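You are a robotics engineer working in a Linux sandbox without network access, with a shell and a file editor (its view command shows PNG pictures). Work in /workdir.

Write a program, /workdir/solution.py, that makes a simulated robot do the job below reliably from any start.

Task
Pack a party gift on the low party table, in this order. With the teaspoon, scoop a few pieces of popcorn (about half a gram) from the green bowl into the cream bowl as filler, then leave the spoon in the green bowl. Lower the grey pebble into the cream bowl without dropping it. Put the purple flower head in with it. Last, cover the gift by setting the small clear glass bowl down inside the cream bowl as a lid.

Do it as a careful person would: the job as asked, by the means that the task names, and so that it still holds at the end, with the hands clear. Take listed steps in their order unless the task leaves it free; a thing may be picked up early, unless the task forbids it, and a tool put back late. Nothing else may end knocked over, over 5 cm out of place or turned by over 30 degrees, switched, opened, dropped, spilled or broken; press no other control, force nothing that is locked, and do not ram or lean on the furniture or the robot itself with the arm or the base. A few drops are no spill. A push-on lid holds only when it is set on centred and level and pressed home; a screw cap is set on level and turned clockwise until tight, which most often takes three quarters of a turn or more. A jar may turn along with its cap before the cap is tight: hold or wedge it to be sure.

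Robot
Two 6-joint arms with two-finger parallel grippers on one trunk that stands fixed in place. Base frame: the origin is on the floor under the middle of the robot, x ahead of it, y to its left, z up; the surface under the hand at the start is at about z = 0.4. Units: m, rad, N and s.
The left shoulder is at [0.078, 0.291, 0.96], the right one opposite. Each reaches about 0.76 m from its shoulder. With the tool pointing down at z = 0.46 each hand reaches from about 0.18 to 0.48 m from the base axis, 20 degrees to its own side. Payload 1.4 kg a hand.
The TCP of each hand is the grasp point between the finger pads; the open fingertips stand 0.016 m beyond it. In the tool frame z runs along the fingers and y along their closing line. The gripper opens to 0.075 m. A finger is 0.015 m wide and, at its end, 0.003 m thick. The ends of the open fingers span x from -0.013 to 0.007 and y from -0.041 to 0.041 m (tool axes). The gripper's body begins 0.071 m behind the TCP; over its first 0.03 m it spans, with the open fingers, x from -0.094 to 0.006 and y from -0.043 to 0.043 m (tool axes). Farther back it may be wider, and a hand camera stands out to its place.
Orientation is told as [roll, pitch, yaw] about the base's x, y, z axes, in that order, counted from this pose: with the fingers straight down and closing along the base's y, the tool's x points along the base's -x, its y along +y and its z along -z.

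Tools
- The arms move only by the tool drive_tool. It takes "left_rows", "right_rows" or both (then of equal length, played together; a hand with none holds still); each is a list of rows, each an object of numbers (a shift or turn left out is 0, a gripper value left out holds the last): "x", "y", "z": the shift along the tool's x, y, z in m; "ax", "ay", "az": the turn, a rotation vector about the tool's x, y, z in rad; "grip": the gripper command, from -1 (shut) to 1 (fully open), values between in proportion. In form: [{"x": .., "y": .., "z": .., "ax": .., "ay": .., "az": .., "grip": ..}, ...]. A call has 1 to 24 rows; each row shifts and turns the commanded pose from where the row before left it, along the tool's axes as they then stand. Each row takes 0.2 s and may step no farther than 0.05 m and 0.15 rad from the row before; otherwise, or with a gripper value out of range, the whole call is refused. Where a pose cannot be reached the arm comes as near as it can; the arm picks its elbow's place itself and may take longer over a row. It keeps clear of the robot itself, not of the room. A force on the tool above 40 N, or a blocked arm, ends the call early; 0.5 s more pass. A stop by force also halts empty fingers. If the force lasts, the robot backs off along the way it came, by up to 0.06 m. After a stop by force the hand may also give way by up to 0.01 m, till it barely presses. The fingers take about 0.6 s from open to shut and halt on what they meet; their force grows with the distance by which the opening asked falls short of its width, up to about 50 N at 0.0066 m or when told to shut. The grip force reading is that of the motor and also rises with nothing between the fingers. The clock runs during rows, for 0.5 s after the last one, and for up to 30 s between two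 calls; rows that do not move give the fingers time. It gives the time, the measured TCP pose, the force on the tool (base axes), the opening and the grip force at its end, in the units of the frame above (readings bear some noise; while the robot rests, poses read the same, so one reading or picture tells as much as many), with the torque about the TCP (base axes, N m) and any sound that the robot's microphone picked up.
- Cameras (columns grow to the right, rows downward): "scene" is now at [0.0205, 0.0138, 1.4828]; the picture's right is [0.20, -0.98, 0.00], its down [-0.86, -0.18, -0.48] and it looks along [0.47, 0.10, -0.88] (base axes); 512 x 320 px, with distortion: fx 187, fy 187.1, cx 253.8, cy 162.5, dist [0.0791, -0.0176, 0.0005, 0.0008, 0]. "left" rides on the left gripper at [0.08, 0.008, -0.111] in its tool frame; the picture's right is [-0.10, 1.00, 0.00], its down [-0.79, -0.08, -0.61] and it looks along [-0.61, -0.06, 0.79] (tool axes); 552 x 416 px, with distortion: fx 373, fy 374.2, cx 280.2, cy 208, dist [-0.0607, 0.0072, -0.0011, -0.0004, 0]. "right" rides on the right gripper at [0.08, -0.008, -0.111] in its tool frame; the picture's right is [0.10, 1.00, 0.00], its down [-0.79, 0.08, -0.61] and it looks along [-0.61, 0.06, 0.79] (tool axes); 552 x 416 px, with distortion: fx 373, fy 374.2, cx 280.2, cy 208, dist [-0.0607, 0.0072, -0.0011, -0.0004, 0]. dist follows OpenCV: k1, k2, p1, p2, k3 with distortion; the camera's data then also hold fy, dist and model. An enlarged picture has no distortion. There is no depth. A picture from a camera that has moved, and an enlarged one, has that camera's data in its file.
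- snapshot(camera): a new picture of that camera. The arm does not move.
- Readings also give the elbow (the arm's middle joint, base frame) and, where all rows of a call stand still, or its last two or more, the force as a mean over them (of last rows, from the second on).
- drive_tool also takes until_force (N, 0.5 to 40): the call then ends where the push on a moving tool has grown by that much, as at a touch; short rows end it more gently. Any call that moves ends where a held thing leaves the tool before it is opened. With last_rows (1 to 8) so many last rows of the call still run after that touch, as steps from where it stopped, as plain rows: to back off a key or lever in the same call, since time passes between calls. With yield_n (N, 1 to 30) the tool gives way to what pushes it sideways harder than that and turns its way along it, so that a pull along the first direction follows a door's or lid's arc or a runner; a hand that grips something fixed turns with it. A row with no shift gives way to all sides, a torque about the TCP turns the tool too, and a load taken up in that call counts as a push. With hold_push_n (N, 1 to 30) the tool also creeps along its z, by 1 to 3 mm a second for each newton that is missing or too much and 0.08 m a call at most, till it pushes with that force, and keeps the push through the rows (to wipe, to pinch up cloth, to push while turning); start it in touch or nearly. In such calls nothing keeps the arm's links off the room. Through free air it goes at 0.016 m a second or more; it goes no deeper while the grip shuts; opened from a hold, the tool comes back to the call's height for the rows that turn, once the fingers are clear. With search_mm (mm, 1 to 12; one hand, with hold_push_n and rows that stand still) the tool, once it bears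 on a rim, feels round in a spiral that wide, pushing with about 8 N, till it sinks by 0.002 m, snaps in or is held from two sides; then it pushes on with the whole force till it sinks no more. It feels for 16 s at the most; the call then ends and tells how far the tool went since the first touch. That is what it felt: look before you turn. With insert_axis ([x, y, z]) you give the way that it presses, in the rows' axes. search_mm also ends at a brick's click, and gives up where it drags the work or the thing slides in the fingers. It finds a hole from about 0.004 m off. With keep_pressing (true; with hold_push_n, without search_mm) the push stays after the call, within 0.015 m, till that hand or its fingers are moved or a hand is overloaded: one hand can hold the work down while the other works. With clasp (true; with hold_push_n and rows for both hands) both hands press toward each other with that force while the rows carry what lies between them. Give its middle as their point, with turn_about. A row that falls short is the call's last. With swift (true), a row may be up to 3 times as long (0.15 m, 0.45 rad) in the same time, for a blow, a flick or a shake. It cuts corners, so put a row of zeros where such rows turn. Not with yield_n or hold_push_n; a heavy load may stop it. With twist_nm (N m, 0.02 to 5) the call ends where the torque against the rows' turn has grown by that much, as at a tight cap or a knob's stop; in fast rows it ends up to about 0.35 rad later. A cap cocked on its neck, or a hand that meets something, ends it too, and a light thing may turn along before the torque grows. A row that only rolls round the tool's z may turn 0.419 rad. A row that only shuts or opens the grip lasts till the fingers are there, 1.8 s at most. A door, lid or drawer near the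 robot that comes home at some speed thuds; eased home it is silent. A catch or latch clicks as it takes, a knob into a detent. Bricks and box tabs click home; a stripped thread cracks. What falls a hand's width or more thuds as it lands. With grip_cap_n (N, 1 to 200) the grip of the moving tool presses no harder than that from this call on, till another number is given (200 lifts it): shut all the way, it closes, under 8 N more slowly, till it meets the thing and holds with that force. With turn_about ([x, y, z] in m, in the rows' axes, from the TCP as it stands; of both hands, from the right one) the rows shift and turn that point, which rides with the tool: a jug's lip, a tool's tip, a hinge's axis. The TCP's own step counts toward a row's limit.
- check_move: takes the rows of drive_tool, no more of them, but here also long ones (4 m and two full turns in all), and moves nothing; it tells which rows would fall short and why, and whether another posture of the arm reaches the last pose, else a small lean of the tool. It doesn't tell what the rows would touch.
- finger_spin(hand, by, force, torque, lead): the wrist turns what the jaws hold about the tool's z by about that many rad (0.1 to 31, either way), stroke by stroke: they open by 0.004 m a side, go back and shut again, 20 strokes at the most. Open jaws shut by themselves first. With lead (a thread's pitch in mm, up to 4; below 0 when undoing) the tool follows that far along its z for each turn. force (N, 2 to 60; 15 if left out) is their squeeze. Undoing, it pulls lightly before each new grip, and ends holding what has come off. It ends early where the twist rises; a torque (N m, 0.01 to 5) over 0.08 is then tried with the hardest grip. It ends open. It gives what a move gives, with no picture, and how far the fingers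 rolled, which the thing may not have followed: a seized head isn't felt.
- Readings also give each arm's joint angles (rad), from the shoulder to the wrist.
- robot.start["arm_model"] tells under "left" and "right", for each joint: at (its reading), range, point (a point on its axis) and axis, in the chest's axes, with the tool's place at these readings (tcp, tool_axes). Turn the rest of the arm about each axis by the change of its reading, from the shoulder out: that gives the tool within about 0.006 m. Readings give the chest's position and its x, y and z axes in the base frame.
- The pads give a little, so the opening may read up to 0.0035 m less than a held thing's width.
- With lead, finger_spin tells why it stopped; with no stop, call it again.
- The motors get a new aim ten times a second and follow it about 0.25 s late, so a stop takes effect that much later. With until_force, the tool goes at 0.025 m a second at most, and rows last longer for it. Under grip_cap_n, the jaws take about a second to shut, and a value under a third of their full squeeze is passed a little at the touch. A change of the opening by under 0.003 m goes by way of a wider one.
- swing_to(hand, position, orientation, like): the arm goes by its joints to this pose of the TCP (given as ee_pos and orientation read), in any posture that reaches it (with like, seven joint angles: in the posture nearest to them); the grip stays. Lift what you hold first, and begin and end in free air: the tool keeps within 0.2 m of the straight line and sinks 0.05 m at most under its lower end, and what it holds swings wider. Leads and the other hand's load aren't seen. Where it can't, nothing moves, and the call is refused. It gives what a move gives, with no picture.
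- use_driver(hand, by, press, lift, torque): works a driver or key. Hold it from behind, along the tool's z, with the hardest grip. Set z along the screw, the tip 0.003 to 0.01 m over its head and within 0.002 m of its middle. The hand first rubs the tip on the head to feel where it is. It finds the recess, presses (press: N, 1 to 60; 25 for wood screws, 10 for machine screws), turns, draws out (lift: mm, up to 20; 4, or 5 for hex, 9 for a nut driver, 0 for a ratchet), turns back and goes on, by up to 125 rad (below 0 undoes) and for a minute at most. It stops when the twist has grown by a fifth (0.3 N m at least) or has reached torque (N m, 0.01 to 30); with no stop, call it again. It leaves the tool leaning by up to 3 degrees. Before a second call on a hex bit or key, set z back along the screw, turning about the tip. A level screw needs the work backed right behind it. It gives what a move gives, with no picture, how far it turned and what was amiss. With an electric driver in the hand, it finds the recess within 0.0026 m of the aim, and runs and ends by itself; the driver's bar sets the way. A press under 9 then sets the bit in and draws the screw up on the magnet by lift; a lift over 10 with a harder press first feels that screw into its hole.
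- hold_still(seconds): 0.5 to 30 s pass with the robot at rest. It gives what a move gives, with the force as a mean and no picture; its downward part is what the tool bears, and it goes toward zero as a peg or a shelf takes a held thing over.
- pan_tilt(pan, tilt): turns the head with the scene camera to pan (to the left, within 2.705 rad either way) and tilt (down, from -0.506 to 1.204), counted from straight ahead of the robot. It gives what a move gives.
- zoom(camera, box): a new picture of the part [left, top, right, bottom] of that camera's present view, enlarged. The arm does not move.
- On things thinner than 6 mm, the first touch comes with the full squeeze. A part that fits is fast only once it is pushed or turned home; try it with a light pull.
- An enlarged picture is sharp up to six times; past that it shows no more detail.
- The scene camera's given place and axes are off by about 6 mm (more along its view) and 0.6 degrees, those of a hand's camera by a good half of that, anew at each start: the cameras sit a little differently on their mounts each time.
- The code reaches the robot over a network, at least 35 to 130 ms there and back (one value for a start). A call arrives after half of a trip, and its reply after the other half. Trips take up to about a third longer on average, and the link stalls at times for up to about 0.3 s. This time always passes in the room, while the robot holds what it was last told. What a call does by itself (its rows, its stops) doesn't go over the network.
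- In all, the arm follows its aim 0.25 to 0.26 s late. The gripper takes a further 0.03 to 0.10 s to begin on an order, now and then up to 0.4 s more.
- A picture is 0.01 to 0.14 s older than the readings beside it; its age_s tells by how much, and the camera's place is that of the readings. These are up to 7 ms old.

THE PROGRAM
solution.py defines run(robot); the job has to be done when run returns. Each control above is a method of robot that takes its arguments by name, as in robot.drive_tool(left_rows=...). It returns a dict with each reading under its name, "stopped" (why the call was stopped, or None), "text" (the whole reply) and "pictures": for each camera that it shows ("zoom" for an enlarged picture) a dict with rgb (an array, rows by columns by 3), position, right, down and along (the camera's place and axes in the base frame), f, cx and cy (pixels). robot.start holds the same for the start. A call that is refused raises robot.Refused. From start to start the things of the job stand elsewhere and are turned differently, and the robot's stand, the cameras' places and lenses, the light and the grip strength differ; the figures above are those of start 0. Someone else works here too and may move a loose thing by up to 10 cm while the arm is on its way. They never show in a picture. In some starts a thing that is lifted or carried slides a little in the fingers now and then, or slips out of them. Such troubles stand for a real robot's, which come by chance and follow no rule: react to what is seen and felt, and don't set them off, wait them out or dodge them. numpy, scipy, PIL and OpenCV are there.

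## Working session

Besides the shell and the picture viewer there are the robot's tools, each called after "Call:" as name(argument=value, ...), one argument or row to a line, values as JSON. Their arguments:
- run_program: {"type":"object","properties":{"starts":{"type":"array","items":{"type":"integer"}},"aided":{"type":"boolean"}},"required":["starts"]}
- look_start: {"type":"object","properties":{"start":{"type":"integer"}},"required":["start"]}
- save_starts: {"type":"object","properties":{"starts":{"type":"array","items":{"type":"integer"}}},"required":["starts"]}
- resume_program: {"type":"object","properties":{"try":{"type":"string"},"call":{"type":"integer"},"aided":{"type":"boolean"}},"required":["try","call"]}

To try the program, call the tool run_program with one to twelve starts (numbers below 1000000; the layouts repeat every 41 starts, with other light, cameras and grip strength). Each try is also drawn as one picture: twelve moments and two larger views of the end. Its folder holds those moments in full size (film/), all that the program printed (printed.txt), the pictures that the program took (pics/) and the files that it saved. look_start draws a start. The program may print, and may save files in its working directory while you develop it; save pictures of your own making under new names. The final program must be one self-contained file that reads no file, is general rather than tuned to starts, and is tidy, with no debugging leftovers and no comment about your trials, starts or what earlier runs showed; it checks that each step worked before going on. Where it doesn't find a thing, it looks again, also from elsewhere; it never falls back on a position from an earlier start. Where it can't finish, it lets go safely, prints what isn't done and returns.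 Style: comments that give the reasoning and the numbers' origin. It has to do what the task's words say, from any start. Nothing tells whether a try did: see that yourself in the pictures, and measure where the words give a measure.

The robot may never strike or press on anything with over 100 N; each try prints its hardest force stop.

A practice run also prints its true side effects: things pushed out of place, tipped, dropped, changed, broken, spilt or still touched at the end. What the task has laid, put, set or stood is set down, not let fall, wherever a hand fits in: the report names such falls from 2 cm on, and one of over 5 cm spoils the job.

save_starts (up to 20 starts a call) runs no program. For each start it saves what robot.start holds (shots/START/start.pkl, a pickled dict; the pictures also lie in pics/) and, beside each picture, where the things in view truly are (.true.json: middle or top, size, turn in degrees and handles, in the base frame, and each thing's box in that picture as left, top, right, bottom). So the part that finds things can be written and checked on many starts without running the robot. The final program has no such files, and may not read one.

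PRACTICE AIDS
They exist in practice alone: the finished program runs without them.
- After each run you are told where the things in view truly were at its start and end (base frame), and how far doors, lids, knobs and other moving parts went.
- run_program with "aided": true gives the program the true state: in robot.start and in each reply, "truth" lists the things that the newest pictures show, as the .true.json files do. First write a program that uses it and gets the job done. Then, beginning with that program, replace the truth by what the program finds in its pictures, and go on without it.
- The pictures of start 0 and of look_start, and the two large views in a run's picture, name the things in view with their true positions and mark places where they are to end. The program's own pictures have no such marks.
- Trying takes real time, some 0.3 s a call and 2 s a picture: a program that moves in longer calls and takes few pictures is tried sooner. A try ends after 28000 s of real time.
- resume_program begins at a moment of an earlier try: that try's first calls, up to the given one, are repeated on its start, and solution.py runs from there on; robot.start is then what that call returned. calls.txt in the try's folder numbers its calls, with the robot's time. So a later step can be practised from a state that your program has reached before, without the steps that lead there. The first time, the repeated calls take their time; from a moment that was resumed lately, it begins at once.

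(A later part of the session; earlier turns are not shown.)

```bash
cd /workdir; ls; ls src dev; wc -l src/*; cat dev/build.sh
```

```text
__pycache__
dev
log.txt
pics
runs
shots
solution.py
src
start0
dev:
ba.py
ba2.py
base0.py
base1.py
build.sh
common.py
cream_labels.pkl
debug.py
ed.py
ends.py
evl.py
exp1.py
exp10.py
exp2.py
exp3.py
exp4.py
exp5.py
exp6.py
exp7.py
exp8.py
exp9.py
flo.py
giftsim.py
kin.py
lane.py
layouts.pkl
lg.sh
load.py
mock.py
mont.py
moves.py
plan.py
pnp0.py
pop.py
popeval.py
popset.py
sheet.py
spoon_labels.pkl
spoon_points.pkl
sum.py
tab.py
tab2.py
turnsim.py

src:
05_about.py
10_geometry.py
15_shapes.py
20_belief.py
30_vision.py
32_fingers.py
35_looks.py
37_popcorn.py
40_motion.py
50_world.py
60_planning.py
65_search.py
68_handling.py
70_spoon.py
80_gift.py
90_run.py
    13 src/05_about.py
   165 src/10_geometry.py
   109 src/15_shapes.py
    90 src/20_belief.py
   290 src/30_vision.py
    14 src/32_fingers.py
   173 src/35_looks.py
    55 src/37_popcorn.py
   187 src/40_motion.py
   167 src/50_world.py
    73 src/60_planning.py
    91 src/65_search.py
   122 src/68_handling.py
   347 src/70_spoon.py
   272 src/80_gift.py
    73 src/90_run.py
  2241 total
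#!/bin/bash
# build.sh [experiment.py] : joins the parts with the practice logging
cd /workdir; cat src/[0-9]*.py $1 dev/debug.py > solution.py; python3 -m py_compile solution.py && wc -l solution.py
```

```bash
cd /workdir; cat src/05_about.py src/10_geometry.py src/15_shapes.py src/20_belief.py
```

```text
"""Pack a party gift: popcorn, a pebble and a flower in the cream bowl, under the glass bowl.

The right hand works the spoon; the left hand moves the pebble, the flower and the glass.

The arms are soft and their readings are some degrees off, while the job needs millimetres.
So every picture feeds one Kalman filter, which holds the errors of the arms and the cameras
together with the things' poses. The hands look again just before they take or set down
anything, since someone else may have moved it, and they feel for the last millimetres.
Each step ends with a look at its result, and is begun afresh if that is not as it should be.

From top to bottom: poses and kinematics, shapes, the filter, pictures, moving, the world,
planning, and then the steps of the job.
"""

from contextlib import suppress

import cv2
import numpy as np
from scipy.ndimage import map_coordinates
from scipy.spatial import ConvexHull
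from scipy.spatial.transform import Rotation

MM = 0.001
DEG = np.pi / 180
TABLE = 0.400  # height of the table top; the fingertips feel for it where it matters


class Trouble(Exception):
    """A step cannot be done or did not work."""


# --------------------------------------------------------------------------- poses
# A pose is a 4 x 4 matrix. The helpers take arrays of numbers and then give
# arrays of poses, so that a planner can weigh thousands of them at once.

X, Y, Z = 0, 1, 2
DOWN = np.diag([-1.0, 1.0, -1.0, 1.0])  # the tool's axes at roll = pitch = yaw = 0


def shift(x=0.0, y=0.0, z=0.0):
    x, y, z = np.broadcast_arrays(x, y, z)
    pose = np.tile(np.eye(4), x.shape + (1, 1))
    pose[..., :3, 3] = np.stack([x, y, z], -1)
    return pose


def turn(axis, angle):
    pose = np.tile(np.eye(4), np.shape(angle) + (1, 1))
    i, j = (axis + 1) % 3, (axis + 2) % 3
    pose[..., i, i] = pose[..., j, j] = np.cos(angle)
    pose[..., j, i] = np.sin(angle)
    pose[..., i, j] = -np.sin(angle)
    return pose


def aimed(azimuth, lean, spin=0.0):
    """The tool's axes with the fingers leaning from straight down toward azimuth, then rolled.

    Without spin the fingers close on a level line, and the camera trails behind.
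    """
    return turn(Z, azimuth) @ turn(Y, -np.asarray(lean)) @ turn(Z, spin) @ DOWN


def nudge(six):
    """The pose made of a shift (first three numbers) and a rotation vector (last three)."""
    pose = np.eye(4)
    pose[:3, :3] = cv2.Rodrigues(np.array(six[3:], float))[0]
    pose[:3, 3] = six[:3]
    return pose


def six_of(pose):
    return np.r_[pose[:3, 3], Rotation.from_matrix(pose[:3, :3]).as_rotvec()]


def apply(pose, points):
    return points @ np.swapaxes(pose[..., :3, :3], -1, -2) + pose[..., None, :3, 3]


def place_of(pose):
    return pose[..., :3, 3]


def bearing(vector):
    return np.arctan2(vector[..., 1], vector[..., 0])


def wrap(angle):
    return (angle + np.pi) % (2 * np.pi) - np.pi


def apart(a, b):
    """Distance as seen from above."""
    return np.linalg.norm(np.asarray(a)[..., :2] - np.asarray(b)[..., :2], axis=-1)


def grid(*axes):
    """Every combination of the values given, as one flat array for each of them."""
    return [a.ravel() for a in np.meshgrid(*axes, indexing="ij")]


def between(a, b, step, swing):
    """Poses on the straight way from a to b, at most step and swing apart, without a."""
    whole = six_of(np.linalg.inv(a) @ b)
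    count = max(np.linalg.norm(whole[:3]) / step, np.linalg.norm(whole[3:]) / swing, 1)
    count = int(np.ceil(count - 1e-6))
    return np.array([a @ nudge(whole * k / count) for k in range(1, count + 1)])


def ring(radius, height, count=48):
    angle = np.linspace(0, 2 * np.pi, count, endpoint=False)
    return np.c_[radius * np.cos(angle), radius * np.sin(angle), np.full(count, height)]


# --------------------------------------------------------------------------- kinematics

JOINTS = [0, 1, 3, 4, 5, 6]  # the readings hold seven angles, of which the third is idle


class Chain:
    """An arm: a turn about z, three about y, and a wrist that turns about x and z.

    The arm model is brought to the posture in which the upper arm is level and
    the fingers point down. There all axes lie along the base's, which gives the
    inverse in closed form.
    """

    SQUARE = np.array([0, 90, 90, 0, 90, 0]) * DEG

    def __init__(self, start, side):
        model = start["arm_model"][side]
        chest = np.eye(4)
        chest[:3, :3], chest[:3, 3] = np.transpose(start["chest axes"]), start["chest position"]
        self.low, self.high = np.array(model["range"])[JOINTS].T
        moved, points, axes = chest, [], []
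        for joint, square in zip(JOINTS, self.SQUARE):
            point, axis = np.array(model["point"][joint]), np.array(model["axis"][joint])
            points.append(apply(moved, point[None])[0])
            axes.append(moved[:3, :3] @ axis)
            spin = nudge(np.r_[0, 0, 0, axis * (square - model["at"][joint])])
            moved = moved @ shift(*point) @ spin @ shift(*-point)
        self.sign = np.round(axes).sum(1)
        self.base, self.shoulder, self.elbow, self.wrist = points[:4]
        self.cross = np.array([points[5][X], self.base[Y], points[4][Z]])  # last two axes meet
        self.tool = shift(*apply(moved, np.array([model["tcp"]]))[0] - self.cross) @ DOWN

    def links(self, joints):
        """Poses at the shoulder, the elbow, the wrist and the tool."""
        a = np.moveaxis((joints - self.SQUARE) * self.sign, -1, 0)
        shoulder = shift(*self.base) @ turn(Z, a[0]) @ shift(*self.shoulder - self.base)
        elbow = shoulder @ turn(Y, a[1]) @ shift(*self.elbow - self.shoulder)
        wrist = elbow @ turn(Y, a[2]) @ shift(*self.wrist - self.elbow)
        cross = wrist @ turn(Y, a[3]) @ shift(*self.cross - self.wrist)
        return shoulder, elbow, wrist, cross @ turn(X, a[4]) @ turn(Z, a[5]) @ self.tool

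    def forward(self, joints):
        return self.links(joints)[-1]

    def inverse(self, pose):
        """Joint angles with the elbow up; not a number where the arm is too short."""
        cross = pose @ np.linalg.inv(self.tool)
        azimuth = bearing(place_of(cross) - self.base)
        flat = shift(*self.base) @ turn(Z, -azimuth) @ shift(*-self.base) @ cross
        pitch = np.arctan2(flat[..., X, Z], flat[..., Z, Z])
        swing = np.arcsin(np.clip(-flat[..., Y, Z], -1, 1))
        roll = np.arctan2(flat[..., Y, X], flat[..., Y, Y])

        def plane(v):  # in the arm's plane, a turn about y adds to this number's angle
            return v[..., X] - 1j * v[..., Z]

        upper, fore = plane(self.elbow - self.shoulder), plane(self.wrist - self.elbow)
        span = plane(place_of(flat) - self.shoulder)
        span = span - plane(self.cross - self.wrist) * np.exp(1j * pitch)
        cosine = (abs(span) ** 2 - abs(upper) ** 2 - abs(fore) ** 2) / (2 * abs(upper * fore))
        bend = np.arccos(np.where(abs(cosine) < 1, cosine, np.nan)) - np.angle(fore / upper)
        lift = np.arctan2(span.imag, span.real) - np.angle(upper + fore * np.exp(1j * bend))
        angles = np.stack([azimuth, lift, bend, pitch - lift - bend, swing, roll], -1)
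        return self.SQUARE + angles * self.sign


# --------------------------------------------------------------------------- shapes
# Measured in close-up pictures. A thing's frame has its origin under its middle,
# on what it stands on; x runs along it.

# Outer radius against height, from the foot to the rim. The walls are 3-4 mm thick.
BOWL_WALL = MM * np.array([(28, 1), (46.4, 10), (54.6, 20), (59, 30), (64.6, 40), (69.2, 50),
                           (72.2, 57), (70, 59.5)])
BOWL_LIP = MM * np.array([(72.2, 57), (71.6, 58.7), (70, 59.5)])
GLASS_WALL = MM * np.array([(28, 0), (43, 9), (53, 21), (59, 32), (62, 39)])
BOWL_FLOOR, BOWL_RIM = 4.5 * MM, 61 * MM
GLASS_FLOOR, GLASS_RIM = 4.5 * MM, 40 * MM

# Stations along the spoon from its tip to the handle's end: x, half width, height.
SPOON_LINE = MM * np.array([
    (70, 0.5, 7.5), (68, 4.5, 7.6), (64, 8.3, 7.9), (57, 11.8, 8.4), (47, 13.9, 9),
    (37, 12.8, 9.8), (30, 9, 10.8), (26, 4.8, 11.6), (23, 2.4, 12.2), (17, 2.1, 13),
    (0, 2.6, 10.8), (-20, 3.3, 6.5), (-43, 4.1, 2.6), (-58, 4.2, 1.3), (-66, 4, 1.8),
    (-70, 1.5, 2.3)])
SPOON_CUP = np.array([47, 0, 2]) * MM  # the deepest place of its bowl
PEBBLE_SIZE = np.array([63, 41, 23]) * MM
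# The dots painted on the pebble: the yellow one, then the large teal ones anticlockwise.
DAISY = MM * np.array([(0, 0, 21.8), (-2.5, -8.5, 20.9), (7.1, -5.6, 20.3), (6.5, 5.6, 20.8),
                       (-2.7, 8.3, 21.2)])
FLOWER_SIZE = np.array([48, 48, 12]) * MM
PETAL_TIPS = np.array([23.5, 7]) * MM  # their mean radius and height
PIECE_SIZE = np.full(3, 14 * MM)  # of popcorn


def ellipsoid(size):
    levels = np.linspace(-80, 80, 9) * DEG
    return np.concatenate([ring(np.cos(a), 1 + np.sin(a), 32) for a in levels]) * size / 2


def box(xs, ys, zs):
    return np.transpose(grid(xs, ys, zs)) * MM


def hand_parts(side, opening):
    """Corners of the hand's convex parts in the tool frame: two fingers, rack, motor, camera.

    The sizes are the stated ones, widened to what the pictures show of the fingers' roots.
    """
    tip, root = box([-7, 6], [0, 3], [16]), box([-94, 7], [0, 30], [-66])
    finger = np.stack([tip, root], 1).reshape(8, 3) + [0, opening / 2, 0]
    sideways = 8 if side == "left" else -8
    return [finger, finger * [1, -1, 1],
            box([-94, 7], [-45, 45], [-66, -90]),
            box([-78, -10], [-32, 32], [-90, -200]),
            box([73, 104], [sideways - 13, sideways + 13], [-106, -138])]


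FINGERTIP = np.array([4.7, 2.1, 15]) * MM  # what the camera sees as a tip, from the finger's face


def skin(corners, spacing):
    """Points over the surface of a six-sided part, given its corners in grid order."""
    corners = corners.reshape(2, 2, 2, 3)
    counts = [int(np.linalg.norm(np.diff(corners, axis=k), axis=-1).max() / spacing) + 2
              for k in range(3)]
    shares = np.transpose(grid(*[np.linspace(0, 1, count) for count in counts]))
    shares = shares[np.any(shares % 1 == 0, axis=1)]
    u, v, w = (np.c_[1 - share, share] for share in shares.T)
    return np.einsum("ni,nj,nk,ijkc->nc", u, v, w, corners)


def hand_skin(side, opening):
    """Points all over the hand, closest on the fingers and the camera, which come near things."""
    spacings = MM * np.array([7, 7, 12, 20, 7])
    return np.concatenate([skin(*part) for part in zip(hand_parts(side, opening), spacings)])


def spoon_skin():
    """Points along the spoon's edges and its underside, which lies 1-9 mm below them."""
    xs = np.arange(-70, 71, 3) * MM
    widths, heights = (np.interp(xs, SPOON_LINE[::-1, X], SPOON_LINE[::-1, k]) for k in (Y, Z))
    keel = heights - MM * np.interp(xs / MM, [23, 35, 47, 60, 70], [2, 8, 9, 6, 1])
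    return np.r_[np.c_[xs, widths, heights], np.c_[xs, -widths, heights], np.c_[xs, 0 * xs, keel]]


SKINS = {"spoon": spoon_skin(), "pebble": ellipsoid(PEBBLE_SIZE),
         "flower": np.concatenate([ring(r * PETAL_TIPS[0], 0, 16) for r in (0.3, 0.7, 1)]),
         "glass bowl": np.concatenate([ring(*level) for level in GLASS_WALL])}


class Vessel:
    """Distances to a round bowl, looked up in a table of its cross-section (1 mm cells)."""

    def __init__(self, wall, floor):
        outer = np.r_[[[0, 0]], wall]
        self.inner = np.c_[wall[:, 0] - 4 * MM, np.maximum(wall[:, 1] + 1 * MM, floor)]
        solid = np.zeros((200, 200), np.uint8)
        cv2.fillPoly(solid, [np.int32(np.r_[outer, self.inner[::-1], [[0, floor]]] / MM + 0.5)], 1)
        self.table = MM * (cv2.distanceTransform(1 - solid, cv2.DIST_L2, 5)
                           - cv2.distanceTransform(solid, cv2.DIST_L2, 5))

    def distance(self, points, foot):
        cells = [np.clip(length / MM + 0.5, 0, 199).astype(int)
                 for length in (points[..., Z] - foot[Z], apart(points, foot))]
        return self.table[cells[0], cells[1]]

    def inside(self, radius):
        """The height of the inner surface at that distance from the middle."""
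        return np.interp(radius, *self.inner[:-1].T)


VESSELS = {"green bowl": Vessel(BOWL_WALL, BOWL_FLOOR), "cream bowl": Vessel(BOWL_WALL, BOWL_FLOOR),
           "glass bowl": Vessel(GLASS_WALL, GLASS_FLOOR)}


# --------------------------------------------------------------------------- belief

ARMS = ("left", "right")
THINGS = ("green bowl", "cream bowl", "glass bowl", "pebble", "flower", "spoon")

# Standard deviations of a thing's shift and turn along its own axes.
ON_TABLE = np.array([30 * MM, 30 * MM, 0.4 * MM, 0.2 * DEG, 0.2 * DEG, 20 * DEG])
IN_BOWL = np.array([30 * MM, 30 * MM, 1.5 * MM, 4 * DEG, 4 * DEG, 20 * DEG])
ANYHOW = np.array([30 * MM, 30 * MM, 15 * MM, 20 * DEG, 20 * DEG, 20 * DEG])


def jacobian(function, at, which):
    value = function(at)
    steps = np.eye(len(at))[which] * 1e-5
    return value, np.transpose([function(at + step) - value for step in steps]) / 1e-5


class Belief:
    """A Kalman filter over all that the readings and the first guesses get wrong.

    Every entry has six numbers. An arm has its joints' zero errors, and a part
    that changes with the posture ("give"). A camera has the error of its mount,
    a thing the offset from the pose at which it was first put down here.
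    """

    def __init__(self, chains):
        spreads = {"scene camera": [6 * MM, 6 * MM, 10 * MM] + [0.6 * DEG] * 3}
        for side in ARMS:
            spreads[side] = [1.2 * DEG] * 3 + [2 * DEG] * 3  # adds up to the stated 2-6 degrees
            spreads[side + " give"] = [0.25 * DEG] * 6
            spreads[side + " camera"] = [3.5 * MM, 3.5 * MM, 6 * MM] + [0.35 * DEG] * 3
        spreads.update({name: ON_TABLE for name in THINGS})
        self.slot = {name: np.arange(6) + 6 * k for k, name in enumerate(spreads)}
        self.spreads = {name: np.array(spread) for name, spread in spreads.items()}
        self.mean = np.zeros(6 * len(spreads))
        self.cov = np.diag(np.concatenate(list(spreads.values())) ** 2)
        self.chains = chains
        self.anchor = {}  # a thing's pose, in the base frame or in its holder's tool frame
        self.holder = {}

    def entry(self, name, state=None):
        return (self.mean if state is None else state)[self.slot[name]]

    def joint_error(self, side, state=None):
        return self.entry(side, state) + self.entry(side + " give", state)

    def tool(self, side, joints, state=None):
        return self.chains[side].forward(joints[side] + self.joint_error(side, state))

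    def thing(self, name, joints, state=None):
        pose = self.anchor[name] @ nudge(self.entry(name, state))
        return self.tool(self.holder[name], joints, state) @ pose if self.holder[name] else pose

    def put(self, name, pose, spread, holder=None):
        """Start afresh with a thing: it is at about this pose."""
        slot = self.slot[name]
        self.anchor[name], self.holder[name] = pose, holder
        self.mean[slot] = self.cov[slot] = self.cov[:, slot] = 0
        self.cov[slot, slot] = np.square(spread)

    def travel(self, side, distance):
        """The joints have turned this far (rad); a radian makes the give all but new."""
        slot, kept = self.slot[side + " give"], np.exp(-distance)
        self.mean[slot] *= kept
        self.cov[slot] *= kept
        self.cov[:, slot] *= kept
        self.cov[slot, slot] += (1 - kept**2) * self.spreads[side + " give"] ** 2

    def update(self, misfit, names, limit=np.inf):
        """Take in a measurement, unless it is too unlikely (chi-square over limit).

        misfit gives, for a state, the measurement's errors in standard deviations;
        names are the entries that it depends on.
        """
        which = np.concatenate([self.slot[name] for name in dict.fromkeys(names)])
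        prior, state = self.cov[np.ix_(which, which)], self.mean
        for _ in range(3):
            errors, slope = jacobian(misfit, state, which)
            weight = slope.T @ slope
            soften = np.linalg.inv(np.eye(len(which)) + weight @ prior)
            pull = soften @ slope.T @ (slope @ (state - self.mean)[which] - errors)
            state = self.mean + self.cov[:, which] @ pull
        if pull @ prior @ pull + np.sum(misfit(state) ** 2) > limit:
            return False
        self.mean = state
        self.cov = self.cov - self.cov[:, which] @ soften @ weight @ self.cov[which]
        self.cov = (self.cov + self.cov.T) / 2
        return True
```

```bash
cd /workdir; cat src/40_motion.py src/50_world.py src/60_planning.py
```

```text
# --------------------------------------------------------------------------- moving

# How far friction leaves each joint behind its command (rad), from the readings of slow moves.
LAG = np.array([0.003, 0.012, 0.004, 0.004, 0.004, 0.004])
WIDEST = 75 * MM
NOTHING = np.zeros((0, 3))  # the points of an empty hand's load
CLEAR = TABLE + 0.09  # hand and load travel above this; a bowl with the spoon in it is 80 mm high


class Hand:
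    """Moves one arm so that its tool truly gets to a pose.

    Two errors are made up for. The belief tells what the readings get wrong.
    Friction acts like play: a joint stops LAG short of its command, so every
    command leads by that much in the way that the joint is turning.
    """

    def __init__(self, world, side):
        self.world, self.side, self.chain = world, side, world.chains[side]
        self.aim = self.command = self.joints
        self.way = self.run = np.zeros(6)  # each joint's last direction, and how far it went so
        self.squeeze = 200  # the cap on the fingers' force
        self.source = None  # the pose from which the thing in the fingers was taken
        # Within the joints' ranges, the shoulder keeps from turning into the trunk, the
        # elbow from being straight, and the wrist from folding the camera onto the forearm.
        self.low = np.maximum(self.chain.low + LAG, [-np.inf, 0, 0.42, -1.0, -np.inf, -np.inf])
        self.high = np.minimum(self.chain.high - LAG, [0.93] + [np.inf] * 5)

    @property
    def joints(self):
        return self.world.joints[self.side]

    @property
    def opening(self):
        return self.world.openings[self.side]

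    @property
    def holds(self):
        """The name of the thing in the fingers, or None."""
        holders = self.world.belief.holder
        return next((name for name in holders if holders[name] == self.side), None)

    def pose(self):
        return self.world.belief.tool(self.side, self.world.joints)

    def held(self):
        """The pose of the thing in the fingers, in the tool's frame."""
        return np.linalg.inv(self.pose()) @ self.world.where(self.holds)

    def load(self):
        return apply(self.held(), SKINS[self.holds]) if self.holds else NOTHING

    def has_lost(self):
        """The fingers keep pressing, so they shut when a thing slips out: to 0.6 mm or less."""
        return self.holds is not None and self.opening < 1 * MM

    def posture(self, pose):
        """The readings at which the tool has this pose."""
        return self.chain.inverse(pose) - self.world.belief.joint_error(self.side)

    def reserve(self, pose):
        """How far (rad) the posture for a pose is from the nearest limit; below 0 if beyond."""
        posture = self.posture(pose)
        return np.nan_to_num(np.minimum(posture - self.low, self.high - posture).min(-1), nan=-1)

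    def within_reach(self, pose):
        """The pose, drawn toward the shoulder by as much as it takes to reach it."""
        way, back = bearing(place_of(pose) - self.chain.base), np.arange(0, 80, 0.5) * MM
        poses = shift(-back * np.cos(way), -back * np.sin(way)) @ pose
        return poses[np.argmax(self.reserve(poses) >= 0)]

    def play(self, postures, touching=False):
        """Go through postures, one each 0.2 s. In touch, the unmade part of a move is kept."""
        if not np.all(np.isfinite(postures)):
            raise Trouble("a pose is out of reach")
        rows = []
        for posture in np.clip(postures, self.chain.low + LAG, self.chain.high - LAG):
            change = posture - self.aim
            moves = abs(change) > 0.001  # the readings' last digit
            way = np.where(moves, np.sign(change), self.way)
            self.run = self.run * (way == self.way) + abs(change) * moves
            self.aim, self.way = np.where(moves, posture, self.aim), way
            command = np.where(moves, posture + way * LAG, self.command)
            before, after = self.chain.forward(np.array([self.command, command]))
            for pose in between(before, after, 0.049, 0.148):  # the limits of a row
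                step = map(float, six_of(np.linalg.inv(before) @ pose))
                rows.append(dict(zip(("x", "y", "z", "ax", "ay", "az"), step)))
                before = pose
            self.command = command
        for first in range(0, len(rows), 24):
            self.drive(rows[first:first + 24])
            if self.has_lost():
                self.halt(f"the {self.holds} has slipped out")
        if not touching:
            # A joint that followed is at the edge of its play, whatever the sums say.
            followed = self.run - (self.aim - self.joints) * self.way > 0.0015
            within_play = np.clip(self.command - self.joints, -LAG, LAG)
            lead = np.where(followed, self.way * LAG, within_play)
            short = np.linalg.norm(place_of(self.aimed_pose() - self.pose()))
            self.aim, self.command, self.run = self.joints, self.joints + lead, np.zeros(6)
            if short > 30 * MM:  # a free move ends within 12 mm
                raise Trouble(f"the {self.side} arm fell short")

    def drive(self, rows, **options):
        stopped = self.world.call("drive_tool", **{self.side + "_rows": rows}, **options)["stopped"]
        if stopped:
            self.halt(stopped)

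    def halt(self, reason):
        self.aim = self.command = self.joints
        self.run = np.zeros(6)
        raise Trouble(f"the {self.side} arm halted: {reason}")

    def follow(self, poses, step=25 * MM, swing=6 * DEG, touching=False):
        """Go along straight lines through these poses, at most step and swing in 0.2 s."""
        way = [self.aimed_pose()]
        for pose in poses:
            way.extend(between(way[-1], pose, step, swing))
        self.play(self.posture(np.array(way[1:])), touching)

    def move(self, pose, **pace):
        self.follow([pose], **pace)

    def settle(self, pose, within=1.8 * MM):
        """Take out what a move has left over, slowly; a turn counts at 10 cm from the tool."""
        for _ in range(3):
            error = six_of(np.linalg.inv(self.pose()) @ pose)
            if np.linalg.norm(error * [1, 1, 1, 0.1, 0.1, 0.1]) < within:
                return
            self.move(pose, step=1.5 * MM)

    def travel(self, pose, step=35 * MM, swing=8 * DEG):
        """Rise until hand and load are clear, swing across by the joints, and come down to pose.

        Between two postures that the arm can take it can take all, which does not hold
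        for a straight line near the edge of its reach.
        """
        points = np.concatenate([*hand_parts(self.side, self.opening), self.load()])
        error, here = self.world.belief.joint_error(self.side), self.pose()

        def lowest(poses):
            return apply(poses, points)[..., Z].min()

        for extra in np.arange(5, 100, 15) * MM:  # what hangs from the hand may dip on the way
            ends = [shift(z=max(CLEAR + extra - lowest(end), 0)) @ end for end in (here, pose)]
            corners = self.posture(np.array([here, *ends, pose]))
            if lowest(self.chain.forward(np.linspace(*corners[1:3], 20) + error)) > CLEAR:
                break
        postures = []
        for a, b in zip(corners, corners[1:]):
            if np.all(np.isfinite(b - a)) and abs(b - a).max() < 0.002:
                continue
            fine = np.linspace(a, b, 201)
            poses = self.chain.forward(fine)
            length = np.linalg.norm(np.diff(place_of(poses), axis=0), axis=1).sum()
            count = np.nan_to_num(max(length / step, np.linalg.norm(b - a) / swing / 1.3))
            postures.extend(np.linspace(a, b, int(count) + 2)[1:])
        self.play(np.array(postures or [corners[-1]]))

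    def aimed_pose(self):
        """Where the tool would be if nothing were in its way."""
        return self.chain.forward(self.aim + self.world.belief.joint_error(self.side))

    def feel_down(self, farthest, step=2 * MM):
        """Sink in small steps until something bears the hand; tells whether it did.

        Friction hides a light touch from the force reading, but it shows in how far
        the tool stays behind its aim: up to 2 mm in free air, and 3 mm at about 6 N.
        """
        start = self.pose()
        for depth in np.arange(step, farthest + step, step):
            self.move(self.within_reach(shift(z=-depth) @ start), touching=True)
            if self.pose()[Z, 3] - self.aimed_pose()[Z, 3] > 2.7 * MM:
                return True
        return False

    def rise(self, height, step=15 * MM):
        self.move(shift(z=height) @ self.pose(), step=step)

    def grip(self, opening, force=200):
        """Open or shut the fingers to this width, pressing with that force at most."""
        grip = float(np.clip(2 * opening / WIDEST - 1, -1, 1))
        self.squeeze = force
        self.drive([{"grip": grip}], grip_cap_n=force)
        return self.opening


# --------------------------------------------------------------------------- the world


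class World:
    """The robot, its two hands, and what is known of the things on the table."""

    def __init__(self, robot):
        self.robot = robot
        self.chains = {side: Chain(robot.start, side) for side in ARMS}
        self.belief = Belief(self.chains)
        self.joints = None
        self.read(robot.start)
        self.hands = {side: Hand(self, side) for side in ARMS}
        self.lenses = dict(robot.start["pictures"])
        self.mounts = {side: np.linalg.inv(self.chains[side].forward(self.joints[side]))
                       @ camera_pose(self.lenses[side]) for side in ARMS}
        self.papers = {camera: [] for camera in self.lenses}
        self.table_view = self.table_corners = None
        self.handled = set()  # the things that the fingers have been at

    def read(self, reading):
        joints = {side: np.array(reading[side + "_joint angles"])[JOINTS] for side in ARMS}
        for side in ARMS if self.joints else ():
            self.belief.travel(side, np.linalg.norm(joints[side] - self.joints[side]))
        self.reading, self.joints = reading, joints
        self.openings = {side: reading[side + "_grip_width"] for side in ARMS}

    def call(self, control, **arguments):
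        reply = getattr(self.robot, control)(**arguments)
        if "left_joint angles" in reply:
            self.read(reply)
        return reply

    def where(self, name):
        return self.belief.thing(name, self.joints)

    def place(self, name):
        return place_of(self.where(name))

    def turn_head(self, pan, tilt):
        self.call("pan_tilt", pan=pan, tilt=tilt)
        picture = self.call("snapshot", camera="scene")["pictures"]["scene"]
        self.mounts["scene"] = camera_pose(picture)

    def view(self, camera, point=None, size=None):
        """A new view; with point, enlarged to show about size (m) from top to bottom there."""
        if camera in ARMS:  # the soft arm creeps on after a move, and a picture is up to 0.14 s old
            self.call("hold_still", seconds=0.5)
        if point is None:
            picture = self.call("snapshot", camera=camera)["pictures"][camera]
        else:
            lens, pose = self.lenses[camera], self.mounts[camera]
            if camera in ARMS:
                pose = self.hands[camera].pose() @ pose
            point = apply(np.linalg.inv(pose), np.array([point]))[0]
            ray = point[:2] / point[Z]
            ray = ray * np.polyval([lens["dist"][1], lens["dist"][0], 1], ray @ ray)
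            whole = np.array(lens["rgb"].shape[1::-1])
            half = whole / 2 * np.clip(size * lens["f"] / point[Z] / whole[1], 1 / 6, 1)
            middle = np.clip(ray * lens["f"] + [lens["cx"], lens["cy"]], half, whole - half)
            frame = [float(edge) for edge in (*middle - half, *middle + half)]
            picture = self.call("zoom", camera=camera, box=frame)["pictures"]["zoom"]
        return View(picture, camera, self.mounts[camera], self.joints, self.openings, self.belief,
                    self.papers[camera])

    def learn(self, name, sighting):
        """Take a sighting into the belief, unless it does not fit what is known."""
        view, belief = sighting.view, self.belief

        def misfit(state):
            pose = np.linalg.inv(view.pose(state)) @ belief.thing(name, view.joints, state)
            return sighting.errors(pose) / sighting.noise

        arms = [side for side in ARMS if side in (view.camera, belief.holder[name])]
        entries = [name, view.camera + " camera"] + arms + [side + " give" for side in arms]
        return belief.update(misfit, entries, limit=50)

    def ground(self, name, point):
        """The point under this one that the thing would rest on: in a bowl, or on the table."""
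        height = TABLE
        if name == "glass bowl" and self.is_over(point, "cream bowl"):
            height += BOWL_FLOOR + PEBBLE_SIZE[Z]
        elif name in ("pebble", "flower") and any(self.is_over(point, bowl) for bowl in VESSELS):
            height += BOWL_FLOOR
        return np.r_[point[:2], height]

    def stands(self, name):
        """Whether the thing has been found, and is in no hand."""
        return name in self.belief.anchor and not self.belief.holder[name]

    def is_over(self, point, bowl):
        return self.stands(bowl) and apart(point, self.place(bowl)) < 55 * MM

    def settle(self, name, pose):
        """The thing has been moved or let go: it rests at about this pose."""
        foot = self.ground(name, place_of(pose))
        spread = ON_TABLE if foot[Z] == TABLE else ANYHOW
        if name == "pebble" and self.is_over(foot, "glass bowl"):
            spread = IN_BOWL
        turns = name in ("pebble", "spoon")  # the others are round, and keep the base's axes
        self.belief.put(name, shift(*foot) @ turn(Z, turns * bearing(pose[:3, X])),
                        spread * [1, 1, 1, 1, 1, turns])

    def accept(self, name, sighting):
        """Learn from a sighting. If it does not fit, it is a poor one or the thing was moved."""
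        if self.stands(name):
            if self.learn(name, sighting):
                return
            if apart(place_of(sighting.pose), self.place(name)) < 12 * MM and sighting.share < 0.9:
                return
        # One view tells the direction of a thing far better than its distance.
        view, point = sighting.view, place_of(sighting.pose)
        foot = view.on_level(view.pixels(point[None]), self.ground(name, point)[Z])[0]
        self.settle(name, shift(*foot - point) @ sighting.pose)
        self.learn(name, sighting)

    def see(self, view, name, reach=0.13):
        """Find a thing near where it was; tells whether.

        The reach covers the 10 cm by which someone else may have moved it.
        """
        middle = self.ground(name, self.place(name))
        sighting = LOOKS[name].find(view, middle, reach, self.where(name))
        if sighting:
            self.accept(name, sighting)
        return sighting is not None

    def find_table(self, view):
        """The table's top is the convex hull of the largest patch of plain paper."""
        paper = cv2.morphologyEx(view.bare(), cv2.MORPH_OPEN, np.ones((5, 5)))
        patches = cv2.findContours(paper, cv2.RETR_EXTERNAL, cv2.CHAIN_APPROX_SIMPLE)[0]
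        self.table_view = view
        self.table_corners = cv2.convexHull(max(patches, key=cv2.contourArea))[:, 0]

    def inland(self, points):
        """How far inside the paper's edge these points lie."""
        corners = self.table_view.on_level(self.table_corners, TABLE)[:, :2]
        sides = ConvexHull(corners).equations
        return -(points[..., :2] @ sides[:, :2].T + sides[:, 2]).max(-1)

    def find_fingers(self, views):
        """The fingertips' places in a hand's pictures tell how its camera sits on it."""
        view = views[0]
        half = view.openings[view.camera] / 2
        for sign in (-1, 1):
            tip = (FINGERTIP + [0, half, 0]) * [1, sign, 1]

            def pixel(state, tip=tip):
                mount = view.mount @ nudge(self.belief.entry(view.camera + " camera", state))
                return view.flatten(apply(np.linalg.inv(mount), tip[None]))[0]

            found = [fingertip(v, pixel(None)) for v in views]
            found = [p for p in found if p is not None]
            if found:
                seen = np.median(found, axis=0)
                self.belief.update(lambda state: pixel(state) - seen, [view.camera + " camera"], 20)

    def room(self, points, ignore=()):
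        """The least distance of each set of points from the bowls."""
        room = np.ones(points.shape[:-2])
        for name, vessel in VESSELS.items():
            if self.stands(name) and name not in ignore:
                distances = vessel.distance(points, self.place(name))
                room = np.minimum(room, distances.min(-1, initial=1))
        return room


# --------------------------------------------------------------------------- choosing poses

CLUTTER = 12 * MM  # what the hand's body keeps above the table: brushes lie there, 6 mm high


def outward(hand, point):
    """The direction from the hand's shoulder to a point."""
    return bearing(np.asarray(point) - hand.chain.base)


def fingertips(pose, opening):
    """The corners of both fingers' ends."""
    corners = box([-7, 6], [0, 3], [16]) + [0, opening / 2, 0]
    return apply(pose, np.r_[corners, corners * [1, -1, 1]])


def lowered(pose, opening, height):
    """The pose moved up or down until the fingers' lowest corner is at that height."""
    return shift(z=height - fingertips(pose, opening)[..., Z].min(-1)) @ pose


def choose(hand, ways, cost, opening, load=NOTHING, ignore=(), least_room=1 * MM):
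    """The index of the best of these ways, each a row of poses, or None if none will do.

    A way has to be within reach, and to keep the hand and its load (points in the tool
    frame) off the bowls. Costs count like radians of unwanted turn; joints within 0.08
    rad of a limit add to them, and so does room of less than 10 mm.
    """
    reserve = hand.reserve(ways).min(-1)
    cost = np.where(reserve >= 0, cost + 5 * np.maximum(0.08 - reserve, 0), np.inf)
    points = hand_skin(hand.side, opening)
    body = points[:, Z] < -60 * MM
    order, best = np.argsort(cost), (np.inf, None)
    for first in range(0, min(len(order), 1500), 10):
        batch = order[first:first + 10]
        if cost[batch[0]] >= best[0]:
            break
        placed = apply(ways[batch], points)
        room = np.minimum(hand.world.room(placed, ignore),
                          placed[..., body, Z].min(-1) - TABLE - CLUTTER)
        room = np.minimum(room, hand.world.room(apply(ways[batch], load), ignore)).min(-1)
        total = np.where(room > least_room, cost[batch] + 60 * np.maximum(0.01 - room, 0), np.inf)
        if total.min() < best[0]:
            best = total.min(), batch[total.argmin()]
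    return best[1]


def best_way(hand, ways, *arguments, **options):
    best = choose(hand, ways, *arguments, **options)
    if best is None:
        raise Trouble(f"the {hand.side} arm has no way to get there")
    return ways[best]


def raised(poses, *heights):
    """For each of the poses, a row of it lifted by these heights."""
    return shift(z=np.array(heights)) @ poses[:, None]


def vantage(hand, point, distance, aside=0.0, least_lean=0.0):
    """A pose from which the camera looks down on point, at about that distance.

    The point is put a quarter of the way up the picture, where no finger hides it.
    """
    azimuth, lean, far = grid(np.arange(-30, 31, 10) * DEG, np.arange(least_lean, 0.9, 5 * DEG),
                              distance * np.array([1, 1.15, 1.3, 1.5]))
    poses = aimed(outward(hand, point) + aside + azimuth, lean)
    sight = place_of(poses @ hand.world.mounts[hand.side] @ shift(0, -0.27 * far, far))
    poses = shift(*(point - sight).T) @ poses
    cost = lean + 3 * far + 0.3 * abs(azimuth) + 100 * np.maximum(CLEAR + 0.02 - poses[:, Z, 3], 0)
    return best_way(hand, poses[:, None], cost, WIDEST, hand.load())[0]
```

```bash
cd /workdir; cat src/65_search.py src/68_handling.py src/90_run.py src/37_popcorn.py
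```

```text
# --------------------------------------------------------------------------- looking for things

BOWLS = ("green bowl", "cream bowl")


def park(hand):
    """Up and out to the side, where the arm hides nothing from the head."""
    sign = 1 if hand.side == "left" else -1
    hand.travel(shift(0.33, sign * 0.46, 0.70) @ aimed(sign * 0.5, 0.0))


def pick_out(world, names, views, middles):
    """Take in the best sighting of each thing in these views. Gives the names not found."""
    missing = []
    for name in names:
        found = [LOOKS[name].find(view, middle, 0.24) for view, middle in zip(views, middles)]
        best = max(filter(None, found), key=lambda s: s.score * s.share * s.shown, default=None)
        if best:
            world.accept(name, best)
        else:
            missing.append(name)
    return missing


def search(world, *names):
    """Look for things all over the table: with the head, and then with the hands' cameras."""
    for hand in world.hands.values():
        park(hand)
    middles = [np.array([0.47, y, TABLE]) for y in (-0.26, 0, 0.26)]
    names = pick_out(world, names, [world.view("scene", m, 0.42) for m in middles], middles)
    for side, ys in (("left", (0.1, 0.3)), ("right", (-0.1, -0.3))):
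        hand = world.hands[side]
        for middle in (np.array([0.48, y, TABLE]) for y in ys if names):
            hand.travel(vantage(hand, middle, 0.33))
            names = pick_out(world, names, [world.view(side)], [middle])
            park(hand)
    if names:
        raise Trouble(f"the {names[0]} is not to be found")


def glance(hand, name):
    """One picture from the hand: tells whether the thing was found in it.

    The bowls are taken in whenever they show, since they tie the views together.
    """
    world = hand.world
    view = world.view(hand.side)
    for bowl in VESSELS:
        if bowl != name and world.stands(bowl):
            in_view = np.isfinite(view.sample(view.light, view.pixels(world.place(bowl)[None])))
            world.see(view, bowl, reach=0.13 if in_view else 0.03)
    return world.see(view, name)


def has_stayed(hand, name):
    """Look, without moving, whether a thing is still where it was. Someone may have moved it."""
    world = hand.world
    before = world.place(name)
    seen = glance(hand, name) or world.see(world.view("scene", before, 0.35), name)
    return seen and apart(world.place(name), before) < 12 * MM


def calibrate(hand, bowl):
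    """Three views of a bowl from different sides show how the arm's readings err."""
    world, views = hand.world, []
    inward = 1 if hand.side == "right" else -1
    hand.grip(WIDEST)
    for distance, aside, lean in ((0.33, 0, 0), (0.28, 0.5, 0), (0.25, -0.3, 25 * DEG)):
        hand.travel(vantage(hand, world.place(bowl) + [0, 0, 0.05], distance, inward * aside, lean))
        views.append(world.view(hand.side))
        for name in BOWLS:
            world.see(views[-1], name)
    world.find_fingers(views)


def inspect(hand, name):
    """Find a thing from close by. If it does not show, look from elsewhere, then all over."""
    world = hand.world
    for aside in (0, 0.6, 0, -0.6, 0.3):
        before = world.place(name)
        hand.travel(vantage(hand, before + [0, 0, LOOKS[name].height], 0.23, aside))
        if hand.opening < 50 * MM and not hand.holds:
            hand.grip(WIDEST)  # shut fingers stand in the middle of the picture
        if glance(hand, name):
            if apart(world.place(name), before) < 40 * MM:  # else it was at the picture's edge
                return
        elif aside:
            search(world, name)
    raise Trouble(f"the {name} does not show from close by")


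# --------------------------------------------------------------------------- taking and letting go
# A grasp is a pose of the tool in the thing's frame.

# How well a thing's pose in the fingers is known: along it, across the closing line, and upward.
IN_HAND = np.array([2 * MM, 0.5 * MM, 1.5 * MM, 4 * DEG, 2 * DEG, 1 * DEG])
HOVER = 50 * MM
SEE_THROUGH = 26 * MM  # an opening at which the camera sees the spoon's cup between the fingers


def pinch(axes, opening, point, clearance=0.0):
    """Poses with these axes that have point between the fingers, and their ends at that height."""
    pose = lowered(axes, opening, clearance)
    along = (point[..., Z] - pose[..., Z, 3]) / pose[..., Z, Z]
    offset = point - place_of(pose) - along[..., None] * pose[..., :3, Z]
    return shift(offset[..., X], offset[..., Y]) @ pose


def best_grasp(hand, name, grasps, cost, opening, **options):
    """The best of these grasps, or None. Feeling for the table takes 5 mm of reach beyond it."""
    ways = raised(hand.world.where(name) @ grasps, -5 * MM, HOVER)
    ways[hand.reserve(ways[:, 0]) > 0, 0, Z, 3] += 5 * MM
    best = choose(hand, ways, cost, opening, **options)
    return None if best is None else grasps[best]


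def come_down(hand, name, grasp, opening, above=0.0):
    """Bring the open fingers down to a grasp, or to that much above it, with a look on the way."""
    world = hand.world
    hand.grip(max(opening, SEE_THROUGH))
    hand.travel(shift(z=HOVER) @ world.where(name) @ grasp)
    if not has_stayed(hand, name):
        raise Trouble(f"the {name} is not where it was")
    if opening < SEE_THROUGH:
        hand.grip(opening)
    world.handled.add(name)
    goal = hand.within_reach(shift(z=above) @ world.where(name) @ grasp)
    near = goal @ shift(z=-20 * MM)
    hand.move(near, step=10 * MM)
    hand.settle(near)
    hand.move(goal, step=4 * MM)


def touch_down(hand, name, grasp, opening):
    """Come down to a grasp on a flat thing: the last millimetres are felt, not seen."""
    come_down(hand, name, grasp, opening, above=6 * MM)
    if not hand.feel_down(24 * MM):
        raise Trouble("the fingers did not find the table")


def draw_in(hand, name, points):
    """Lay a fingertip on a thing that is too far to grasp, and draw it 5 cm nearer.

    points are the places for the finger, in the thing's frame; the nearest is best. The
    finger clings to the thing better than the paper does. The arm reaches farthest
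    with the fingers open, leaning by 47 degrees and rolled by 45.
    """
    world, strokes, costs = hand.world, [], []
    aside, spin = grid(np.arange(-40, 41, 20) * DEG, np.array([45, -45]) * DEG)
    for point in apply(world.where(name), points):
        way = outward(hand, point)
        back = shift(-0.06 * np.cos(way), -0.06 * np.sin(way))  # the arm gives way by 1-2 cm
        for axes, turned in zip(aimed(way + aside, 47 * DEG, spin), abs(aside)):
            tips = fingertips(axes, WIDEST)
            pose = shift(*point - tips[tips[:, Z].argmin()]) @ axes
            start = hand.within_reach(pose)
            strokes.append([start, back @ start, pose])
            costs.append(turned + 20 * apart(point, hand.chain.base)
                         + 100 * apart(place_of(start), place_of(pose)))
    strokes = np.array(strokes)
    best = choose(hand, strokes[:, :2], np.array(costs), WIDEST)
    if best is None:
        raise Trouble(f"the {name} is out of reach")
    come_down(hand, name, np.linalg.inv(world.where(name)) @ strokes[best, 2], WIDEST, above=6 * MM)
    hand.feel_down(14 * MM)
    stroke = place_of(strokes[best, 1] - strokes[best, 0])
    hand.move(shift(*stroke) @ hand.aimed_pose(), step=4 * MM, touching=True)
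    hand.rise(HOVER)


def take(hand, name, grasp, force, least, most):
    """Shut the fingers, which have to stop at a width between least and most."""
    world, opening = hand.world, hand.opening
    if not least < hand.grip(0, force) < most:
        hand.grip(opening)
        raise Trouble(f"the fingers missed the {name}")
    # The fingers centre the thing; only its place across the closing line is taken from sight.
    across = np.cross(grasp[:3, Y], [0, 0, 1])
    error = place_of(np.linalg.inv(world.where(name)) @ hand.pose()) - place_of(grasp)
    grasp = shift(*across * (error @ across)) @ grasp
    hand.source = world.where(name)
    world.belief.put(name, np.linalg.inv(grasp), IN_HAND, hand.side)
    hand.rise(10 * MM, step=4 * MM)


def let_go(hand, gap):
    """Open the fingers by gap, draw them out along their length, and rise."""
    name = hand.holds
    pose = hand.world.where(name)
    hand.grip(hand.opening + gap)
    hand.world.settle(name, pose)
    out = hand.pose() @ shift(z=-25 * MM)
    hand.follow([out, shift(z=HOVER / 2) @ out], step=6 * MM)


def sink_to(hand, pose, above):
    near = shift(z=above + 15 * MM) @ pose
    hand.follow([shift(z=hand.pose()[Z, 3] - pose[Z, 3]) @ pose, near], step=10 * MM)
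    hand.settle(near)
    hand.move(shift(z=above) @ pose, step=4 * MM)


def set_down(hand, pose, gap=16 * MM):
    """Set the held thing down by feel, so that it rests at this pose."""
    tool = hand.within_reach(pose @ np.linalg.inv(hand.held()))
    if apart(place_of(tool), place_of(hand.pose())) > 20 * MM:
        hand.travel(shift(z=30 * MM) @ tool, step=20 * MM, swing=6 * DEG)
    sink_to(hand, tool, above=6 * MM)
    if not hand.feel_down(24 * MM):
        raise Trouble(f"the {hand.holds} did not come to rest")
    let_go(hand, gap)


# --------------------------------------------------------------------------- the job


def find_things(world):
    for hand in world.hands.values():
        park(hand)
    world.turn_head(0.0, 1.15)  # straight ahead and down: the table's near half is in view
    world.find_table(world.view("scene", [0.5, 0, TABLE], 0.7))
    search(world, *THINGS)
    for side, bowl in (("left", "cream bowl"), ("right", "green bowl")):
        calibrate(world.hands[side], bowl)
        if side == "left":
            park(world.hands[side])


def recover(world):
    """After a mishap: lift the hands clear, and note what has slipped out of the fingers."""
    world.call("hold_still", seconds=1.5)
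    for hand in world.hands.values():
        with suppress(Trouble):
            if hand.holds:
                hand.grip(0, hand.squeeze)
            if hand.has_lost():
                world.settle(hand.holds, world.where(hand.holds))
            if hand.pose()[Z, 3] < CLEAR:
                hand.rise(HOVER)


def give_up(world):
    """Put back what is still held, and take the hands away."""
    for hand in world.hands.values():
        for _ in range(3):
            try:
                if hand.holds:
                    set_down(hand, hand.source)
                park(hand)
                break
            except (Trouble, world.robot.Refused):
                recover(world)


STEPS = [(find_things, "find the things"),
         (scoop_popcorn, "scoop the popcorn into the cream bowl"),
         (leave_spoon, "leave the spoon in the green bowl"),
         (lower_pebble, "lower the pebble into the cream bowl"),
         (put_flower, "put the flower in with it"),
         (set_lid, "cover the gift with the glass bowl")]


ATTEMPTS = 6


def succeeds(world, step):
    for _ in range(ATTEMPTS):
        try:
            step(world)
            return True
        except (Trouble, world.robot.Refused) as trouble:
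            print(f"{step.__name__}: {trouble}")
            recover(world)
    return False


def run(robot):
    world = World(robot)
    for done, (step, _) in enumerate(STEPS):
        if not succeeds(world, step):
            give_up(world)
            print("Not done:", "; ".join(words for _, words in STEPS[done:]))
            return
    print("The gift is packed.")


def discs(view, likeness, middle, reach):
    """The centres of the pieces of popcorn within reach of middle, given on middle's level.

    Discs of a piece's size are laid on the map one by one. A piece is lighter or yellower
    than what is around it, by 0.09 or more. That tells it from a tint that the pieces cast
    on the glaze (0.06 at most), and shows where the discs belong in a cluster.
    """
    scale = view.focal / np.linalg.norm(middle - place_of(view.pose()))
    radius = scale * PIECE_SIZE[X] / 2
    likeness = np.float32(likeness * ~view.hidden)
    core = cv2.getStructuringElement(cv2.MORPH_ELLIPSE, (2 * round(0.8 * radius) + 1,) * 2)
    relief = np.subtract(*[cv2.GaussianBlur(view.light - view.blue, (0, 0), k * radius)
                           for k in (0.4, 1)])
    within = np.zeros(likeness.shape, np.uint8)
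    cv2.circle(within, np.int32(view.pixels(middle[None])[0]), int(reach * scale), 1, -1)
    pixels = []
    while True:
        cover = cv2.filter2D(likeness, -1, core / core.sum()) * within * (relief > 0.073)
        if cover.max() < 0.65:  # a piece in a cluster may be hidden by a third
            return view.on_level(np.reshape(pixels, (-1, 2)), middle[Z])
        pixels.append(cv2.minMaxLoc(np.where(cover < 0.65, -1, cover + relief))[3])
        cv2.circle(likeness, pixels[-1], round(0.9 * radius), 0, -1)


def pieces_in_bowl(view, bowl):
    """The pieces are yellow or off-white; even the white are 0.1 less blue than the cream glaze."""
    glaze = np.concatenate([ring(r * MM, r * MM / 2) for r in range(10, 60, 10)]) + bowl
    usual = np.nanpercentile(view.sample(view.blue, view.pixels(glaze)), 80)
    # The head looks in from behind, so pieces high on the wall seem to lie 5 mm farther ahead.
    return discs(view, ramp(usual - view.blue, 0.03, 0.07), bowl + [5 * MM, 0, 15 * MM], 44 * MM)


def popcorn_in_green(view):
    """How much each pixel looks like popcorn and not like the green glaze, which is 0.55 blue."""
    return ramp(view.blue, 0.3, 0.2)


def pieces_on_spoon(view, cup):
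    """The pieces are lighter than the paper behind, and than their mirror images in the cup.

    The white ones are 0.12 blue, and up to 0.25 where the picture's red is at its limit.
    The steel's gleam is bluer still, or brighter than they get in the blue channel (0.6).
    What passes of it has under 0.1 more light than blue, and a piece has 0.15 or more.
    """
    red = view.rgb[..., 0]
    bluest = np.where(red > 0.93 * red.max(), 0.28, 0.205)
    white = (ramp(view.light, 0.02, 0.1) * ramp(view.blue - bluest, 0.02, -0.02)
             * ramp(view.light - view.green + view.blue / 2, 0.66, 0.62))
    yellow = (ramp(view.light, -0.18, 0.02) * ramp(view.blue, 0.07, 0.02)
              * ramp(view.green, 0.025, 0.045))
    pieces = discs(view, np.maximum(white, yellow), cup + [0, 0, 10 * MM], 32 * MM)
    warmth = cv2.GaussianBlur(view.light - view.blue, (0, 0), 2)
    return pieces[view.sample(warmth, view.pixels(pieces)) > 0.13]
```

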